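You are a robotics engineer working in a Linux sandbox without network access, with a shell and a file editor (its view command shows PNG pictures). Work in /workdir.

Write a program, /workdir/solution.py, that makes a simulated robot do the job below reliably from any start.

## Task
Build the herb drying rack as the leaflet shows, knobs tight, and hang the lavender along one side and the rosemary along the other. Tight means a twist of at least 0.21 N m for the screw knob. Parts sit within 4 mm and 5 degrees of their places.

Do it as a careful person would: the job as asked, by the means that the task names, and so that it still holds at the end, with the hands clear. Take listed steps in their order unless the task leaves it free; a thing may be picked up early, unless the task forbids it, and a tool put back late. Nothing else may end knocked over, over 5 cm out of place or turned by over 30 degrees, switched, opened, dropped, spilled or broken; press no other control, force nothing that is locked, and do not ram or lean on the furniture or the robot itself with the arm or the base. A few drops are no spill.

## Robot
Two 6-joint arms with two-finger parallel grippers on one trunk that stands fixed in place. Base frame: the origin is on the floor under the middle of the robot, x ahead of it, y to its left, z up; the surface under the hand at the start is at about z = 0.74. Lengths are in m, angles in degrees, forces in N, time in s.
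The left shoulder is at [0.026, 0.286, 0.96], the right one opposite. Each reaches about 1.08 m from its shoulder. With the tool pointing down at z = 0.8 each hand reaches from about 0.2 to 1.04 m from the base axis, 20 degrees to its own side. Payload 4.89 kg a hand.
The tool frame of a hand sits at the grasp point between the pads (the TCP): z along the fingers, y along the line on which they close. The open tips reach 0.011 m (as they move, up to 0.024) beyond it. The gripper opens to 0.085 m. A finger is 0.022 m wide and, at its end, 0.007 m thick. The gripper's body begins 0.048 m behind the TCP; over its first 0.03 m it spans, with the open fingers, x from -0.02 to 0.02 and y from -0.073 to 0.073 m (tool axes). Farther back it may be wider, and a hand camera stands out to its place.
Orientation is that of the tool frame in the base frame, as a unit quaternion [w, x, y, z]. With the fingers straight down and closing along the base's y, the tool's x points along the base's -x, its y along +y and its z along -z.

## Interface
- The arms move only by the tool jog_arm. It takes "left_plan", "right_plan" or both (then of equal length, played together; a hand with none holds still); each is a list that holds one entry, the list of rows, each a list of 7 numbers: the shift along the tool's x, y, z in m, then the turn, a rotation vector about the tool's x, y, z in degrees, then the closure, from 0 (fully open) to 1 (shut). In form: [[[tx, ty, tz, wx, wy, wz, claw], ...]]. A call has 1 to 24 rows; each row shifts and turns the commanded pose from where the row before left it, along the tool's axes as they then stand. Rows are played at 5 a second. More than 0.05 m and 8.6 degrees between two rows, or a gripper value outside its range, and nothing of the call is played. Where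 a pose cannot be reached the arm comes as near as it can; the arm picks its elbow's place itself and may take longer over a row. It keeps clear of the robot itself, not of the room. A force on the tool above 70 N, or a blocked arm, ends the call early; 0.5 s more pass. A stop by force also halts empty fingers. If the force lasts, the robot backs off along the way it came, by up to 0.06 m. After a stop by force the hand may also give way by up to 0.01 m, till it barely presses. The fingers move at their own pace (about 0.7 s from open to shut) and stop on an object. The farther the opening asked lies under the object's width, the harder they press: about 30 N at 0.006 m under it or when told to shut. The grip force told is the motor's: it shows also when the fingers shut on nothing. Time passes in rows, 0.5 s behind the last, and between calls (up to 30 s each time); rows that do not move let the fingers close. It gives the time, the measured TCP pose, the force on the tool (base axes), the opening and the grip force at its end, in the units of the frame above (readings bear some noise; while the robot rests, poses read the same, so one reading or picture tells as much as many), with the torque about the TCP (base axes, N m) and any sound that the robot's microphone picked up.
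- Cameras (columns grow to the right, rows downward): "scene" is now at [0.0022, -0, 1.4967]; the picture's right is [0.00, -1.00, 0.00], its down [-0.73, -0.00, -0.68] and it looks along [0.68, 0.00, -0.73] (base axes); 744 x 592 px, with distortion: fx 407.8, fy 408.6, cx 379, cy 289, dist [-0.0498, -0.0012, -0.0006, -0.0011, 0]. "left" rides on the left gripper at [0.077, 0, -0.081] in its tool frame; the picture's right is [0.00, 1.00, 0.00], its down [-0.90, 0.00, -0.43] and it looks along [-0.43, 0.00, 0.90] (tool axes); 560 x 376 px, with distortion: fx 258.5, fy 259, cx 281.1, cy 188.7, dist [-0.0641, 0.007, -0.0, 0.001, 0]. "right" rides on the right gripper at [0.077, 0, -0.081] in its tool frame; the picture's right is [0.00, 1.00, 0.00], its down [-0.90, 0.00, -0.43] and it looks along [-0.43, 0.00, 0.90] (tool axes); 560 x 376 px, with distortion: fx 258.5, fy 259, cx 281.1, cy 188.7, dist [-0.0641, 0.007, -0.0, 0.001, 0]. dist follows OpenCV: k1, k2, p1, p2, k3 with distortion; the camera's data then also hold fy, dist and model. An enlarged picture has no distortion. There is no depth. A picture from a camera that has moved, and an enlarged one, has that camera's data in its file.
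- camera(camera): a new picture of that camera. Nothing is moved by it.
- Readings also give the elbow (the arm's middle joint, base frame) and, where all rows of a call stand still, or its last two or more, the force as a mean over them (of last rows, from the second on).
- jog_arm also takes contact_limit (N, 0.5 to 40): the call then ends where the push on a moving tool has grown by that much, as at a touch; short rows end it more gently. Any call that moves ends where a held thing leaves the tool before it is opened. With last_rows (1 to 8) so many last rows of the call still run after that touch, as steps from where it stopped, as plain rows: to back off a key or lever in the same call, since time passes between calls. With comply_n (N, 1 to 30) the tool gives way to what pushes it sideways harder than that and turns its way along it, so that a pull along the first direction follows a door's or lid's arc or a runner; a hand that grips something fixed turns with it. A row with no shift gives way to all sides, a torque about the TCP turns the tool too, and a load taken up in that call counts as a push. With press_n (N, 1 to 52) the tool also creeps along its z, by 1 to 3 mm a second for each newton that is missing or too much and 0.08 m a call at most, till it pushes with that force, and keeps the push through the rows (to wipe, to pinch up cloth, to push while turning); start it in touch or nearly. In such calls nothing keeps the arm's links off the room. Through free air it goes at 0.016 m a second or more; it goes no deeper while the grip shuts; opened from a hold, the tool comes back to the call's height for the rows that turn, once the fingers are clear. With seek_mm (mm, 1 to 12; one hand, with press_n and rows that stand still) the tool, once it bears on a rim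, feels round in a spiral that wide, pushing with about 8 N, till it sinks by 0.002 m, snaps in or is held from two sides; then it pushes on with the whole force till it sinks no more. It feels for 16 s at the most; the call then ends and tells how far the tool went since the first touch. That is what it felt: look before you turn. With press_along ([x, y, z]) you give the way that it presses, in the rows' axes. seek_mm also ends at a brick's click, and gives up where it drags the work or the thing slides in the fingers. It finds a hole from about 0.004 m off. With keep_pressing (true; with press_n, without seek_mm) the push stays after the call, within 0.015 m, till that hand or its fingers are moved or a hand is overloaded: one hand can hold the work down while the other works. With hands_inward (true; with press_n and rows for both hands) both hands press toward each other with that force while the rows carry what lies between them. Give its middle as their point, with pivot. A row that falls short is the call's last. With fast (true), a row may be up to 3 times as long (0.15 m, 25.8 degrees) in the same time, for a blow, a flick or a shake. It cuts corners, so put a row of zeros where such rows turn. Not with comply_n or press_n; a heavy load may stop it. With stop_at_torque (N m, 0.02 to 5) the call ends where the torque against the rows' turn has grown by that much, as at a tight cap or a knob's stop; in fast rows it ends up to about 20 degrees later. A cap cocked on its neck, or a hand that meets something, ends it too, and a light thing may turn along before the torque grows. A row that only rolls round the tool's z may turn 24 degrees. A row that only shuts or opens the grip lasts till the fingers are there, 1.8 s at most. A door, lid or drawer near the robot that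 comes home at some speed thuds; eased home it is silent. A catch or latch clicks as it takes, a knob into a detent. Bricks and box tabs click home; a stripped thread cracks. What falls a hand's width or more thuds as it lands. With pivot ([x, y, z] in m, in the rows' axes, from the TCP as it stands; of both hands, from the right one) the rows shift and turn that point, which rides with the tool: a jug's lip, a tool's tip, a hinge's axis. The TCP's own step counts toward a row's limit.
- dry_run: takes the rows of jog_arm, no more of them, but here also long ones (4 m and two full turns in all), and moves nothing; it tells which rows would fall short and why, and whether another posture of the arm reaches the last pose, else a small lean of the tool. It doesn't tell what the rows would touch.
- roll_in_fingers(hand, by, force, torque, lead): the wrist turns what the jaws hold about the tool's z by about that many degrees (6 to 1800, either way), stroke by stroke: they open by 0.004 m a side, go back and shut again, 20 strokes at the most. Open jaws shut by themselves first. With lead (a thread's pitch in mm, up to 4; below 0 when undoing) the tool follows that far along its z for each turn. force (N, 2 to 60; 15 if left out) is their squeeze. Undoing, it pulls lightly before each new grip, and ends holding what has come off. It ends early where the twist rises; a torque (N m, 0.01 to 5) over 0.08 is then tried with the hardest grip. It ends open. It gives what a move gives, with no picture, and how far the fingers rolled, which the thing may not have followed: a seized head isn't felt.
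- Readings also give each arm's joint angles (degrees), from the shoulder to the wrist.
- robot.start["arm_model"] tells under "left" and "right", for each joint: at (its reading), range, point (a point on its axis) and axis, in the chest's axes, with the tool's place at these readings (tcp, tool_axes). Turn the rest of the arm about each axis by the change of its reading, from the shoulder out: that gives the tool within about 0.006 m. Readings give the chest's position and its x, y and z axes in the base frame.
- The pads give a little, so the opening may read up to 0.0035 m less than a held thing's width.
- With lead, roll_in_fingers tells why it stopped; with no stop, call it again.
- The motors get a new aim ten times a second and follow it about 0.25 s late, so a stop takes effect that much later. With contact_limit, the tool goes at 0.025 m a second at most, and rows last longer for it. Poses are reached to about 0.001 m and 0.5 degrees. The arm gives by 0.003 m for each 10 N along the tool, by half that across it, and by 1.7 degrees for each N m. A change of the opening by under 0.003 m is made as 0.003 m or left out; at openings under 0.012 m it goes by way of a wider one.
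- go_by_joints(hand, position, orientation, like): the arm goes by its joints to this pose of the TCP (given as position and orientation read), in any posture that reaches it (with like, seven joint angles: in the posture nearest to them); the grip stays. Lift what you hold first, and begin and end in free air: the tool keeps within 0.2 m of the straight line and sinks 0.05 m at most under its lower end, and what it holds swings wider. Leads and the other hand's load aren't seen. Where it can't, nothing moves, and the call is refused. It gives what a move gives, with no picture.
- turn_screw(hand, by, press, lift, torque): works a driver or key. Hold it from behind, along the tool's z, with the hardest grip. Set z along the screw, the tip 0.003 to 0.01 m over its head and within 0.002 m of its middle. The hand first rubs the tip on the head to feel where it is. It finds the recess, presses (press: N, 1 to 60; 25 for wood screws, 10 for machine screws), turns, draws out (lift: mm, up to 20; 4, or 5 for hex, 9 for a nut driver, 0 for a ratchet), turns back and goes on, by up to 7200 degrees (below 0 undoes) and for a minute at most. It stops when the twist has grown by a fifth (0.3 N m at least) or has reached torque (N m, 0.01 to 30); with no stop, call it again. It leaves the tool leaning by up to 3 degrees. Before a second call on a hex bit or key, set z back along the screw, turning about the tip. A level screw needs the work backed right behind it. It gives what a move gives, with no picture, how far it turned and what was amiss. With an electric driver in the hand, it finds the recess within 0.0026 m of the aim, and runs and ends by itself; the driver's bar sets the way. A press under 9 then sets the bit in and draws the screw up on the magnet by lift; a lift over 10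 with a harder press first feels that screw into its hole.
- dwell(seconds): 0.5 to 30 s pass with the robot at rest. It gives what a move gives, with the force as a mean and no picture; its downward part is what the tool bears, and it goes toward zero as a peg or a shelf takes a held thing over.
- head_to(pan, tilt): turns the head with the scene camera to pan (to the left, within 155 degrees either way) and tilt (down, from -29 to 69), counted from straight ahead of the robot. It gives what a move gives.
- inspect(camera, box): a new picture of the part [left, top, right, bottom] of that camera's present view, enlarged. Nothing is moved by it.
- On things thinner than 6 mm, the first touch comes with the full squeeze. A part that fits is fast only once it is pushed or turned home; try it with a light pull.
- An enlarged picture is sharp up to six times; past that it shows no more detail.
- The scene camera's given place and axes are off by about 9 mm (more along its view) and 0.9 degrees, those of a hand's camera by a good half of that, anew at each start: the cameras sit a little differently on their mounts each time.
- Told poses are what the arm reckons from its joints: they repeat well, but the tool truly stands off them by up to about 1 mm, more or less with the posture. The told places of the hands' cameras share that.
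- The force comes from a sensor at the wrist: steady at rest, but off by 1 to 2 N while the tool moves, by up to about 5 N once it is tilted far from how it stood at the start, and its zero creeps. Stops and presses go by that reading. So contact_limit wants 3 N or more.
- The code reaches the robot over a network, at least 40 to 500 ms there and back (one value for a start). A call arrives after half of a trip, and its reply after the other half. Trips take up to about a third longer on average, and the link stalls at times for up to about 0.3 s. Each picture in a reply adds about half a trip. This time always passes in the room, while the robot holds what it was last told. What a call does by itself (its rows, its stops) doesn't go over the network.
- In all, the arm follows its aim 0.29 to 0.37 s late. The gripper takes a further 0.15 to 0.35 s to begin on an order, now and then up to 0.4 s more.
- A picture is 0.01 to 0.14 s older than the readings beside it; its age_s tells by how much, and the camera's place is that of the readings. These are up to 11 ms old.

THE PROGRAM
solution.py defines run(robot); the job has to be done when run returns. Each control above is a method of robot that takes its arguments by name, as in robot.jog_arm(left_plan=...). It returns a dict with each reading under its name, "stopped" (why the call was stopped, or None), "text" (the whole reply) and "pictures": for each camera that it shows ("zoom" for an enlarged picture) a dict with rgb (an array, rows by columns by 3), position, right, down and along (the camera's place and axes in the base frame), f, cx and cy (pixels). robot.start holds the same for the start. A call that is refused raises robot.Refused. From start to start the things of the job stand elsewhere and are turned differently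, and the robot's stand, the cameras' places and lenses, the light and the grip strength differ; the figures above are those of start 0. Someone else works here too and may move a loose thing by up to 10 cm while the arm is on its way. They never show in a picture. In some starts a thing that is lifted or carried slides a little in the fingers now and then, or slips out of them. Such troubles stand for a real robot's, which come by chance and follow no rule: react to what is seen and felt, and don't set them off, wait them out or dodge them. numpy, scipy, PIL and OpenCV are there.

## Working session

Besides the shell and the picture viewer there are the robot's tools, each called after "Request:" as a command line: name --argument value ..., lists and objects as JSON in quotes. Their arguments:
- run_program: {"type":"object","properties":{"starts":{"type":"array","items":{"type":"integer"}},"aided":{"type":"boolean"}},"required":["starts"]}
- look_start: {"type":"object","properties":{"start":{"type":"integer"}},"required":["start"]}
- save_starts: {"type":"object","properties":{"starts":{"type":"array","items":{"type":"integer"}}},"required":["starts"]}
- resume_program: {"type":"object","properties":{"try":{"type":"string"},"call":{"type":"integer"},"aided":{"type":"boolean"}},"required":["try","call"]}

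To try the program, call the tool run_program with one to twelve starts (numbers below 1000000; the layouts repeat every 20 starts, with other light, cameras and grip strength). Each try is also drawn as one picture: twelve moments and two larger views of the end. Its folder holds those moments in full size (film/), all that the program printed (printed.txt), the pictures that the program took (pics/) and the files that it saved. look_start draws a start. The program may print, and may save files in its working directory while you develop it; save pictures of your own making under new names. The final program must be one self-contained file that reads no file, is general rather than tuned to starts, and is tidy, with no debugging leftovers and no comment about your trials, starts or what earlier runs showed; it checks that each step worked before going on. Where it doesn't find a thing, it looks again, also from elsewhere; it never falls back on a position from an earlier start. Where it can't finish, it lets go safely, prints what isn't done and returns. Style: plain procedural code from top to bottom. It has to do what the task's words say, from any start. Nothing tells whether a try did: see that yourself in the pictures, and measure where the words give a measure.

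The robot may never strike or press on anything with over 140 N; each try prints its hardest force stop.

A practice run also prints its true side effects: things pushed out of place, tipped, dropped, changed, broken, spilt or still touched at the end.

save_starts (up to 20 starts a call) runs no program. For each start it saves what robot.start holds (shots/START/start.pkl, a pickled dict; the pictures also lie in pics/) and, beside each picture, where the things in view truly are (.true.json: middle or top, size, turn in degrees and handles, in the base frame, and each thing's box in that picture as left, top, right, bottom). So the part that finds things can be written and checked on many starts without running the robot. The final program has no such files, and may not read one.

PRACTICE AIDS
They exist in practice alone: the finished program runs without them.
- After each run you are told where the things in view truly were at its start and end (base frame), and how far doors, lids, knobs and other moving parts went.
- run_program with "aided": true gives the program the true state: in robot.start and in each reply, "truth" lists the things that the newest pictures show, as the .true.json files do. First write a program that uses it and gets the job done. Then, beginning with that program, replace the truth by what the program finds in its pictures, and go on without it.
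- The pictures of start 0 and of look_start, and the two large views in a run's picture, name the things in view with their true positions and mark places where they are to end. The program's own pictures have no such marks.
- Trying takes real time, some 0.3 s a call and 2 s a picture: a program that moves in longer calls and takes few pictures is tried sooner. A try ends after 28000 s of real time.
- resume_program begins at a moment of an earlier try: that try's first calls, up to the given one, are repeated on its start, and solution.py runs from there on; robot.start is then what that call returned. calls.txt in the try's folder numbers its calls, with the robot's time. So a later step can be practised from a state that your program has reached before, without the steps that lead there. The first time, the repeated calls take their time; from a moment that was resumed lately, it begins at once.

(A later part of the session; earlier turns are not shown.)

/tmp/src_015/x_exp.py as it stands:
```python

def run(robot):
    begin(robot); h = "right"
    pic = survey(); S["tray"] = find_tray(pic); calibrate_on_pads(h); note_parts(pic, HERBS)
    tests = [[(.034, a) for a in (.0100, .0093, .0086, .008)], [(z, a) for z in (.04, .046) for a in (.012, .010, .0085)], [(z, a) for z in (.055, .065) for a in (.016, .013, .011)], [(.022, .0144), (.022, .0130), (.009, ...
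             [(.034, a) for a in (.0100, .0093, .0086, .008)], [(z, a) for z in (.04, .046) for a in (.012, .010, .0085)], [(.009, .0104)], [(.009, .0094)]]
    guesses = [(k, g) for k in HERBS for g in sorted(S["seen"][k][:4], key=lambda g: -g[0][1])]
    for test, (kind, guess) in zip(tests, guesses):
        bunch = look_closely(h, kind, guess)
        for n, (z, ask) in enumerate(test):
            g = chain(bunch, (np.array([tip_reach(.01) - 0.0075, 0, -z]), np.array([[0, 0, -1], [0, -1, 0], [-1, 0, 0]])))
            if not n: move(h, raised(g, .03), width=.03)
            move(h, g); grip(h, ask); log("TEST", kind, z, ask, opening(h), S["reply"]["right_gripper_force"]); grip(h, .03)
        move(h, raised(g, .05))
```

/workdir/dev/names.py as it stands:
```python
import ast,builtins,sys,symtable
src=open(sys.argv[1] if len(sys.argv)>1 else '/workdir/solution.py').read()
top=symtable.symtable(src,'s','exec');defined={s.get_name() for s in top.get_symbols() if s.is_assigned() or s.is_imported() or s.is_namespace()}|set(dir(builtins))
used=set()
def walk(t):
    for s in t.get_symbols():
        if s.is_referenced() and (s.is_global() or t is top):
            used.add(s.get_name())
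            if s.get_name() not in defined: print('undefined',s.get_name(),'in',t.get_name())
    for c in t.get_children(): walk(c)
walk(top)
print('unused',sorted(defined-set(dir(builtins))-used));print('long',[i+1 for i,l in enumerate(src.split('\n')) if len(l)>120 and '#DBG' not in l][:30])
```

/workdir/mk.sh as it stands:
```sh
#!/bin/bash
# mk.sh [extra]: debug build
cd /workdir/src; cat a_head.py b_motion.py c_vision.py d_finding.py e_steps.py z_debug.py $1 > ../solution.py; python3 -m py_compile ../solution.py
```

```bash
cd /workdir && sed -n '421,$p' src/e_steps.py; cat src/z_debug.py; cat src/x_exp.py
```

```text
        raise Trouble("the part slipped out of the fingers")


def check_hold(pic):
    """Measures how the part now sits in the left hand, where it may have slid or swung, and what it hides."""
    held = S["held"]["left"]
    kind, was = held["kind"], chain(pic["tool"], held["taken"])
    outline = held_post_outline if kind == "post" else outline_of(kind)
    swings, shift, swing = ((0, 6, -6), 0.001, 1.5) if kind in LONG else ([0], 0.0005, 0.01)
    starts = around(was, [0], [0], np.arange(0, -DEPTHS[kind], -0.004), [0], swings)
    part, support = fit_part([pic], outline, starts, [shift, 0.0004, 0.0015, 0.3, swing, 0.3])
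    box = corners(*EXTENTS[kind])
    if support > 0.55:
        slight = kind == "dish" and np.abs(at(part, box) - at(was, box)).max() < 0.0022
        held["pose"] = held["taken"] if slight else chain(inverse(pic["tool"]), part)
    part = chain(pic["tool"], held["pose"])
    pic["held"] = covered(pic, [at(part, outline(within(part, pic["pose"][0]))[:, 0])])


def check_base(pic):
    """The base's pose, measured past the held part."""
    base, support = fit_part([pic], base_outline, [S["base"]], lying(0.003, 0.5))
    if support < 0.6:
        raise Trouble("the base is not where it was")
    return base


def set_down(goal, above):
    """Lowers the held part to above its goal, lines it up, and goes on till it touches.  Gives how high it then is."""
    pose, foot = holder_of(goal), -POST_LENGTH * UP * (S["held"]["left"]["kind"] == "post")
    if not feel("left", raised(pose, above)):
        for _ in range(4):
            move("left", raised(pose, above))
            miss = (at(goal, foot) - at(held_part(), foot)) * [1, 1, 0]
            log("miss", (1e3 * miss).round(1))  #DBG
            if np.linalg.norm(miss) < 0.0006:
                break
            pose = pose[0] + 0.6 * miss, pose[1]
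        feel("left", raised(S["aim"]["left"], -above + 1.5 * NOT_BORNE), limit=3.0)
    check_grip()
    log("set_down", (1e3 * (at(held_part(), foot) - at(goal, foot))).round(1))  #DBG
    return tool("left")[0][2] - pose[0][2]


def insert(seat, shown, rim, entered, look_from):
    """Lowers the held part into its seat.  Where it lands on the rim instead, lifts it, looks again and tries anew.

    seat(picture) gives the goal; shown are the points to look at; rim, entered and look_from are heights over the goal.
    """
    kind = S["held"]["left"]["kind"]
    for x, y in ((0, 0), (0, 0), (1, 0), (-1, 0), (0, 1), (0, -1)):
        whole = at(chain(tool("left"), S["held"]["left"]["taken"]), 1.1 * corners(*EXTENTS[kind]))
        pic = look("left", None if shown is None else np.r_[shown, whole])
        check_hold(pic)
        goal = seat(pic)
        height = set_down((at(goal, (0.0012 * x, 0.0012 * y, 0)), goal[1]), rim + 0.005)
        if NOT_BORNE < height < entered:
            return goal
        move("left", raised(S["aim"]["left"], look_from - height))
    raise Trouble(f"the {kind} does not go into its seat")


def put_back(hand):
    """Puts what the hand holds where it was taken from, or else where the first dish was."""
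    held, place = S["held"][hand], S["held"][hand]["from"]
    if hand == "left" and held["kind"] in ("post", *HERBS):
        place = flat(*S["spare"] + UP * (POST_LENGTH if held["kind"] == "post" else BUNCH_LENGTH), 0)
    source = holder_of(place, hand)
    travel(hand, raised(source, 0.03), 0.41 if hand == "left" else 0.28)
    feel(hand, raised(source, -0.003))
    let_go(hand)
    move(hand, leaned(hand, raised(S["aim"][hand], 0.06)))
    S["seen"][held["kind"]].insert(0, place)


# ---------------------------------------------------------------------------------------------------------- the steps
# For each kind of part, one function puts it in its place, and one looks at that place from above.  The latter gives
# the pose at which the part is seen, the support of that fit, and the pose that it should have.

def recess(base, side):
    return flat(*at(base, (side * RECESS_AT, 0, DISH_SIZE[2] - RECESS_DEPTH)), fold(yaw_of(base[1]), 180, -30))


def set_dish(side):
    carry(raised(recess(S["base"], side), 0.035), 0.26)
    insert(lambda pic: recess(check_base(pic), side), None, RECESS_DEPTH, 0.0027, 0.035)
    let_go("left")


def inspect_dish(side):
    goal = recess(S["base"], side)
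    S["view"] = look_from_above(viewpoint(goal[0], yaw_of(goal[1]), 0.1, 0.02), 0.26)
    return *fit_part([S["view"]], dish_outline, [goal], [0.003, 0.003, 0.002, 2, 2, 2]), goal


def socket(base, side):
    return flat(*at(base, (side * SOCKET_AT, 0, POST_LENGTH - SOCKET_DEPTH)), fold(yaw_of(base[1]), 90))


def set_post(side):
    start, goal = S["aim"]["left"], socket(S["base"], side)
    others = [pose for (kind, _), pose in S["placed"].items() if kind == "post"] or S["seen"]["post"][:1]
    in_the_way = any(gap(place, other[0]) < 0.05 for place in np.linspace(start[0], goal[0], 30) for other in others)
    move("left", leaned("left", raised(start, 0.04)))
    carry(raised(goal, SOCKET_DEPTH + 0.018), 0.41 if in_the_way else 0.27)
    insert(lambda pic: socket(check_base(pic), side), at(goal, corners((0, 0, -0.06), (0.02, 0.02, 0.125))),
           SOCKET_DEPTH - 0.0007, 0.012, SOCKET_DEPTH + 0.018)
    let_go("left", 0.009)


def inspect_post(side):
    goal = socket(S["base"], side)
    S["view"] = look_from_above(viewpoint(goal[0], yaw_of(goal[1]), 0.07, 0.02), 0.26,
                                at(goal, corners((0, 0, -0.03), (0.02, 0.02, 0.06))))
    return *fit_part([S["view"]], post_outline, [goal], [0.003, 0.003, 0.001, 0.5, 0.5, 2]), goal


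def on_studs():
    tips = [at(S["placed"]["post", side], STUD_LENGTH * UP) for side in (-1, 1)]
    yaw = fold(np.degrees(np.arctan2(*(tips[1] - tips[0])[1::-1])), 180, -30)
    return flat(*np.mean(tips, 0) + (RAIL_SIZE[2] - STUD_LENGTH) * UP, yaw)


def set_rail(_):
    carry(raised(on_studs(), 0.045), 0.29)
    insert(lambda pic: on_studs(), None, STUD_LENGTH, 0.007, 0.045)
    let_go("left")


def inspect_rail(_):
    goal = S["placed"].get(("rail", 0)) or on_studs()
    S["view"] = look_from_above(viewpoint(goal[0], fold(yaw_of(goal[1]) + 90, 180), 0.1, 0.0), 0.29)
    starts = around(goal, [0], (0, -0.006, 0.006))
    return *fit_part([S["view"]], rail_outline, starts, [0.003, 0.003, 0.002, 1, 1, 2]), goal


def on_rail(side):
    return flat(*at(S["placed"]["rail", 0], (side * SOCKET_AT, 0, KNOB_HEIGHT)), 0)


def set_knob(side):
    def on_stud(pic):
        rail, support = fit_part([pic], rail_end_outline(side), [S["placed"]["rail", 0]], lying(0.003, 1))
        if support < 0.4:
            raise Trouble("the rail is not where it was")
        post = flat(*at(rail, (side * SOCKET_AT, 0, -RAIL_SIZE[2])), 0)
        stud, support = fit_part([pic], stud_outline, [post], [0.0007, 0.0007, 0.0001, 0.01, 0.01, 0.01])
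        return raised(stud if support > 0.6 else post, RAIL_SIZE[2] + KNOB_HEIGHT)

    goal = on_rail(side)
    if np.linalg.norm(held_part()[0] - goal[0]) > 0.009:
        carry(raised(goal, 0.04), 0.29)
        insert(on_stud, at(goal, corners((0, 0, 0.005), (0.03, 0.035, 0.04))), STUD_LENGTH - RAIL_SIZE[2] + 0.0005,
               0.009, 0.04)
    if not tighten():
        raise Trouble("the knob did not get tight")


def tighten():
    """Rolls the knob in the left hand till it is tight, then rises and unwinds the wrist.  Tells whether it is."""
    S["held"].pop("left")
    wound = S["reply"]["left_joint angles"][-1]
    for _ in range(5):
        S["reply"] = S["robot"].roll_in_fingers(hand="left", by=1800, lead=1.0, torque=KNOB_TORQUE)
        log_move("left", "roll")  #DBG
        if S["reply"]["stopped"]:
            break
    why = S["reply"]["stopped"] or ""
    tight = "torque asked" in why or any(float(twist) > TIGHT_ENOUGH for twist in re.findall(r"([\d.]+) N m", why))
    S["aim"]["left"] = tool("left")
    set_opening("left", 0.045)
    unwind = (S["reply"]["left_joint angles"][-1] - wound) / 15
    play({"left": [[0, 0, -0.015, 0, 0, 0]] * 2 + [[0, 0, 0, 0, 0, unwind]] * 15 + [[0.0] * 6]})
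    return tight


def inspect_knob(side):
    """Also measures the rail anew, which has play till the knobs are tight."""
    rail, support, _ = inspect_rail(0)
    if support > 0.5:
        S["placed"]["rail", 0] = rail
    log("rail on base", (1e3 * within(S["base"], rail[0])).round(1), round(fold(yaw_of(rail[1]) - yaw_of(S["base"][1]), 180), 2))  #DBG
    goal = on_rail(side)
    S["view"] = look_from_above(viewpoint(goal[0], 0, 0.04, 0.0), 0.26, at(goal, corners((0, 0, 0), 0.025)))
    starts = around(goal, [0], [0], (0, 0.005, 0.01))
    return *fit_part([S["view"]], knob_outline, starts, [0.0015, 0.0015, 0.002, 0.01, 0.01, 0.01]), goal


def pocket(rail, which):
    side, slot = which
    place = at(rail, (side * slot, side * POCKET_AT, COLLAR_LENGTH - POCKET_DEPTH))
    return flat(*place, fold(yaw_of(rail[1]) + 90, 180))


def hang(which):
    """Brings the bunch's neck into the slot from the side and lowers the collar into the pocket."""
    def look_at_slot():
        pic = look("left", at(held_part(), corners((0, 0, -0.01), (0.04, 0.05, 0.015))))
        check_hold(pic)
        seen, support = fit_part([pic], rail_outline, [rail], lying(0.0015, 0.2))
        return pocket(seen if support > 0.45 else rail, which)

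    def beside(distance):
        return goal[0] + distance * which[0] * rail[1][:, 1] + 0.0095 * UP, goal[1]

    rail = S["placed"]["rail", 0]
    goal, blocked = pocket(rail, which), False
    if np.linalg.norm(held_part()[0] - goal[0]) < 0.015:
        move("left", holder_of(at_height(held_part(), beside(0)[0][2])))
    else:
        carry(beside(0.04), 0.395 if gap(tool("left")[0], goal[0]) > 0.05 else 0)
        goal = look_at_slot()
        move("left", holder_of(beside(0.026)))
        blocked = feel("left", holder_of(beside(0)), limit=3.0)
    check_grip()
    if blocked or set_down(look_at_slot(), 0.007) < NOT_BORNE:
        move("left", holder_of(beside(0.04)))
        raise Trouble("the bunch does not go into its slot")
    let_go("left", 0.004)


def inspect_bunch(which):
    goal = pocket(S["placed"]["rail", 0], which)
    set_opening("left", 0.04)
    pics = [look_from_above(viewpoint(goal[0], yaw_of(goal[1]), 0.05, back), 0.26,
                            at(goal, corners((0, 0, -0.005), (0.025, 0.025, 0.01)))) for back in (0.0, 0.06)]
    S["view"] = pics[-1]
    starts = around(goal, (0, -0.006, 0.006, -0.012, 0.012))
    return *fit_part(pics, collar_outline, starts, [0.002, 0.002, 0.002, 1, 1, 0.01]), goal


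# For each kind: the two functions, and how far off its place and how much tilted the part may be seen.
STEPS = {"dish": (set_dish, inspect_dish, 0.003, 2.0), "post": (set_post, inspect_post, 0.006, 2.5),
         "rail": (set_rail, inspect_rail, 0.005, 2.0), "knob": (set_knob, inspect_knob, 0.004, 3.0),
         **{herb: (hang, inspect_bunch, 0.0028, 8.0) for herb in HERBS}}


# ------------------------------------------------------------------------------------------------------------- the job

def withdraw():
    """After something went wrong: notes where a part was lost, and has the right hand lay back what it holds."""
    for hand in HANDS:
        S["aim"][hand] = tool(hand)
        if hand in S["held"] and not holding(hand):
            kind, lost = S["held"][hand]["kind"], held_part(hand)
            S["seen"][kind].insert(0, resting(kind, *lost[0][:2], yaw_of(lost[1]) + 180, support_under(kind)))
            let_go(hand)
    if "right" in S["held"]:
        if "left" not in S["held"] and np.linalg.norm(tool("left")[0] - tool("right")[0]) < 0.2:
            move("left", drawn_back(S["aim"]["left"], 0.1))
            park("left")
        put_back("right")


def fetch(kind, attempt):
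    if kind in HERBS:
        return take_bunch(kind)
    part = locate("left", kind)
    if kind == "dish" and attempt in (3, 5, 7):
        shift_dish(part, 1 if attempt == 3 else -1)
        part = locate("left", kind)
    take_from_above(kind, part, attempt)
    S.setdefault("spare", np.r_[part[0][:2], support_under(kind)])


def install(kind, which):
    """Fetches a part, puts it in its place and looks at it there, with new attempts where something goes wrong."""
    put, inspect, far, tilted = STEPS[kind]
    looks = failures = 0
    for attempt in range(12):
        try:
            log("==", kind, which, attempt, S["reply"]["time"])  #DBG
            withdraw()
            if "left" in S["held"] and failures > 1:
                put_back("left")
                find_base()
            if "left" not in S["held"] and looks:
                part, support, _ = inspect(which)
                looks = looks - 1 if support > 0.5 else 0
                if support > 0.5:
                    take_from_above(kind, part)
                failures = 0
            if "left" not in S["held"]:
                fetch(kind, attempt)
            looks, failures = 2, failures + 1
            put(which)
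            part, support, goal = inspect(which)
            log("confirm", kind, which, (1e3 * within(goal, part[0])).round(1), turn_between(goal[1], part[1]).round(1), round(support, 2))  #DBG
            if support > 0.5 and np.linalg.norm(part[0] - goal[0]) < far and lean_of(part[1]) < tilted:
                S["placed"][kind, which] = part
                return
            S["seen"][kind].insert(0, resting(kind, *goal[0][:2], yaw_of(goal[1]), support_under(kind)))
            raise Trouble(f"the {kind} does not sit in its place")
        except Trouble as why:
            print(f"Trying again: {why}.")
            log("TROUBLE", why)  #DBG
    raise Missing(f"a {kind} could not be put in its place")


def repeat(step):
    for _ in range(3):
        try:
            return step()
        except Trouble as why:
            print(f"Trying again: {why}.")
            log("TROUBLE", why)  #DBG
    raise Missing("the base could not be measured and brought within reach")


def build():
    repeat(get_ready)
    for _ in range(3):
        repeat(bring_base_near)
    save_state("ready")  #DBG
    ends = sorted((-1, 1), key=lambda side: -gap(at(S["base"], (side * SOCKET_AT, 0, 0)), SHOULDERS["left"]))
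    for kind in ("dish", "post"):
        for side in ends:
            install(kind, side)
        save_state(kind)  #DBG
    install("rail", 0)
    save_state("rail")  #DBG
    for side in (-1, 1):
        install("knob", side)
    save_state("knobs")  #DBG
    hang_herbs()


def hang_herbs():
    rail = S["placed"]["rail", 0]
    far = max((-1, 1), key=lambda side: gap(at(rail, (0, side * 0.05, 0)), SHOULDERS["left"]))
    for kind, side in zip(HERBS, (far, -far)):
        for slot in SLOTS_AT:
            install(kind, (side, slot))


def finish():
    """Puts down what the hands still hold and takes them away."""
    for _ in range(3):
        try:
            withdraw()
            if "left" in S["held"]:
                put_back("left")
            return park(*HANDS)
        except (Trouble, S["robot"].Refused) as why:
            print(f"Trying again: {why}.")


def run(robot):
    begin(robot)
    try:
        build()
        print("The rack is built and the herbs are hung.")
    except (Trouble, Missing, robot.Refused) as why:
        log("FAILED", why)  #DBG
        print(f"Not finished: {why}.")
    finish()

import pickle, os, time
LOG = open("log.txt", "w")
np.set_printoptions(suppress=True, linewidth=200)
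def log(*a):
    print(*a, file=LOG, flush=True)
def log_move(hand, options):
    r = S["reply"]; p, R = tool(hand)
    extra = [l[:110] for l in r["text"].split("\n") if not l.startswith(("left_", "right_", "time", "chest", "head", "left joints", "right joints"))]
    log(f"  t={r['time']:.0f} {hand[0]} p={(p * 1e3).round(1)} z={np.degrees(R[:2, 2]).round(1)} yaw={yaw_of(R):.1f} F={r[hand + '_wrist_force']} T={np.round(r[hand + '_wrist_torque'], 2)} w={r[hand + '_grip_width'] * 1e3:.1f} g={r[hand + '_gripper_force']:.0f}", options or "", extra or "")
def log_pic(pic):
    S["n"] = S.get("n", 0) + 1; pic["n"] = S["n"]
    d = {k: v for k, v in pic.items() if k != "rgb"}
    d["png"] = cv2.imencode(".png", pic["rgb"])[1]; d["table"] = S.get("table")
    pickle.dump(d, open(f"p{S['n']:03d}.pkl", "wb")); log(f"pic {S['n']} {pic['camera']} f={pic['f']:.0f}")
def log_fit(pics, uvs, good, seen):
    k = 0; out = []
    for pic, uv in zip(pics, uvs):
        out.append((pic["n"], uv[:, 0].astype(np.float32), good[k:k + len(uv)], seen[k:k + len(uv)])); k += len(uv)
    with open("fits.pkl", "ab") as f: pickle.dump(out, f)
def save_state(tag):
    pickle.dump({k: v for k, v in S.items() if k not in ("robot",)}, open(f"state_{tag}.pkl", "wb"))
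    log(f"STATE {tag} t={S['reply']['time']}")

def log_truth(reply):
    old = S.get("truth") or []
    t = reply.get("truth") or []
    if isinstance(t, dict): t = t.get("things", [])
    S["truth"] = t
    with open("truth.pkl", "ab") as f: pickle.dump((S.get("n", 0) + 1, S["reply"]["time"], t), f)
KIND = {"base": "base", "dish": "dish", "post": "post", "held": "post", "stud": "post", "rail": "rail", "outline": "rail", "knob": "knob", "collar": "lavender", "bunch": "lavender", "lying": "post"}
def log_job(pics, outline, starts, spreads, part, support, merit):
    name = outline.__name__; kind = KIND[name.split("_")[0]]; extra = ""
    side = outline.__closure__[0].cell_contents if outline.__closure__ else None
    things = [t for t in S.get("truth") or [] if ("bunch" if kind == "lavender" else kind) in t["name"] and "centre" in t]
    middle = at(part, EXTENTS[kind][0]); true = None
    if things:
        true = min(things, key=lambda t: np.linalg.norm(middle - t["centre"]))
        extra = f"err={(1e3 * (middle - true['centre'])).round(1)} tilt={true.get('tilt')}"
    with open("jobs.pkl", "ab") as f: pickle.dump(dict(pics=[p["n"] for p in pics], poses=[p["pose"] for p in pics], held=[p.get("held") is not None for p in pics], name=name, side=side, starts=starts, spreads=spreads, part=part, support=support, merit=merit, true=true, placed=dict(S["placed"]), kind=kind), f)
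    log(f"FIT {[p['n'] for p in pics]} {name} sup={support:.2f} m={merit:.0f} at={(part[0] * 1e3).round(1)} yaw={yaw_of(part[1]):.1f} d={(1e3 * within(starts[0], part[0])).round(1)} {turn_between(starts[0][1], part[1]).round(1)} {extra}")

def restore(robot, run, tag):
    S.update(pickle.load(open(f"/workdir/runs/{run}/state_{tag}.pkl", "rb")))
    S.update(robot=robot, reply=robot.start, n=0); S.setdefault("gentle", GENTLE_GRIP)
def show(name):
    look("scene")
    for t in S["truth"]:
        if name in t["name"] and "centre" in t:
            print(t["name"], (1e3 * within(S["base"], t["centre"])).round(), t.get("yaw"), t.get("tilt"))
def run(robot):
    restore(robot, "016_start56", "knobs")
    rail = S["placed"]["rail", 0]; print("base", S["base"][0], yaw_of(S["base"][1]))
    for kind, side in zip(HERBS, (1, -1)):
        for slot, out in zip(SLOTS_AT, (0.04, 0.026, 0.04, 0.03)):
            take_bunch(kind)
            goal = pocket(rail, (side, slot))
            carry((goal[0] + out * side * rail[1][:, 1] + 0.0095 * UP, goal[1]), 0.395)
            let_go("left", 0.002); move("left", raised(S["aim"]["left"], 0.05))
        park(*HANDS); show(kind)
```

```bash
cd /workdir && ./mk.sh && python3 dev/names.py; ls runs | tail -5; df -h . | tail -1
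```

```text
unused ['hang', 'inspect_bunch', 'os', 'run', 'time']
long [270, 438, 994, 1034, 1523, 1524, 1545, 1549, 1554, 1555]
016_start64
017_start55
018_start55
019_start55
020_start56
/dev/vda        252G  5.6G   76G   7% /
```

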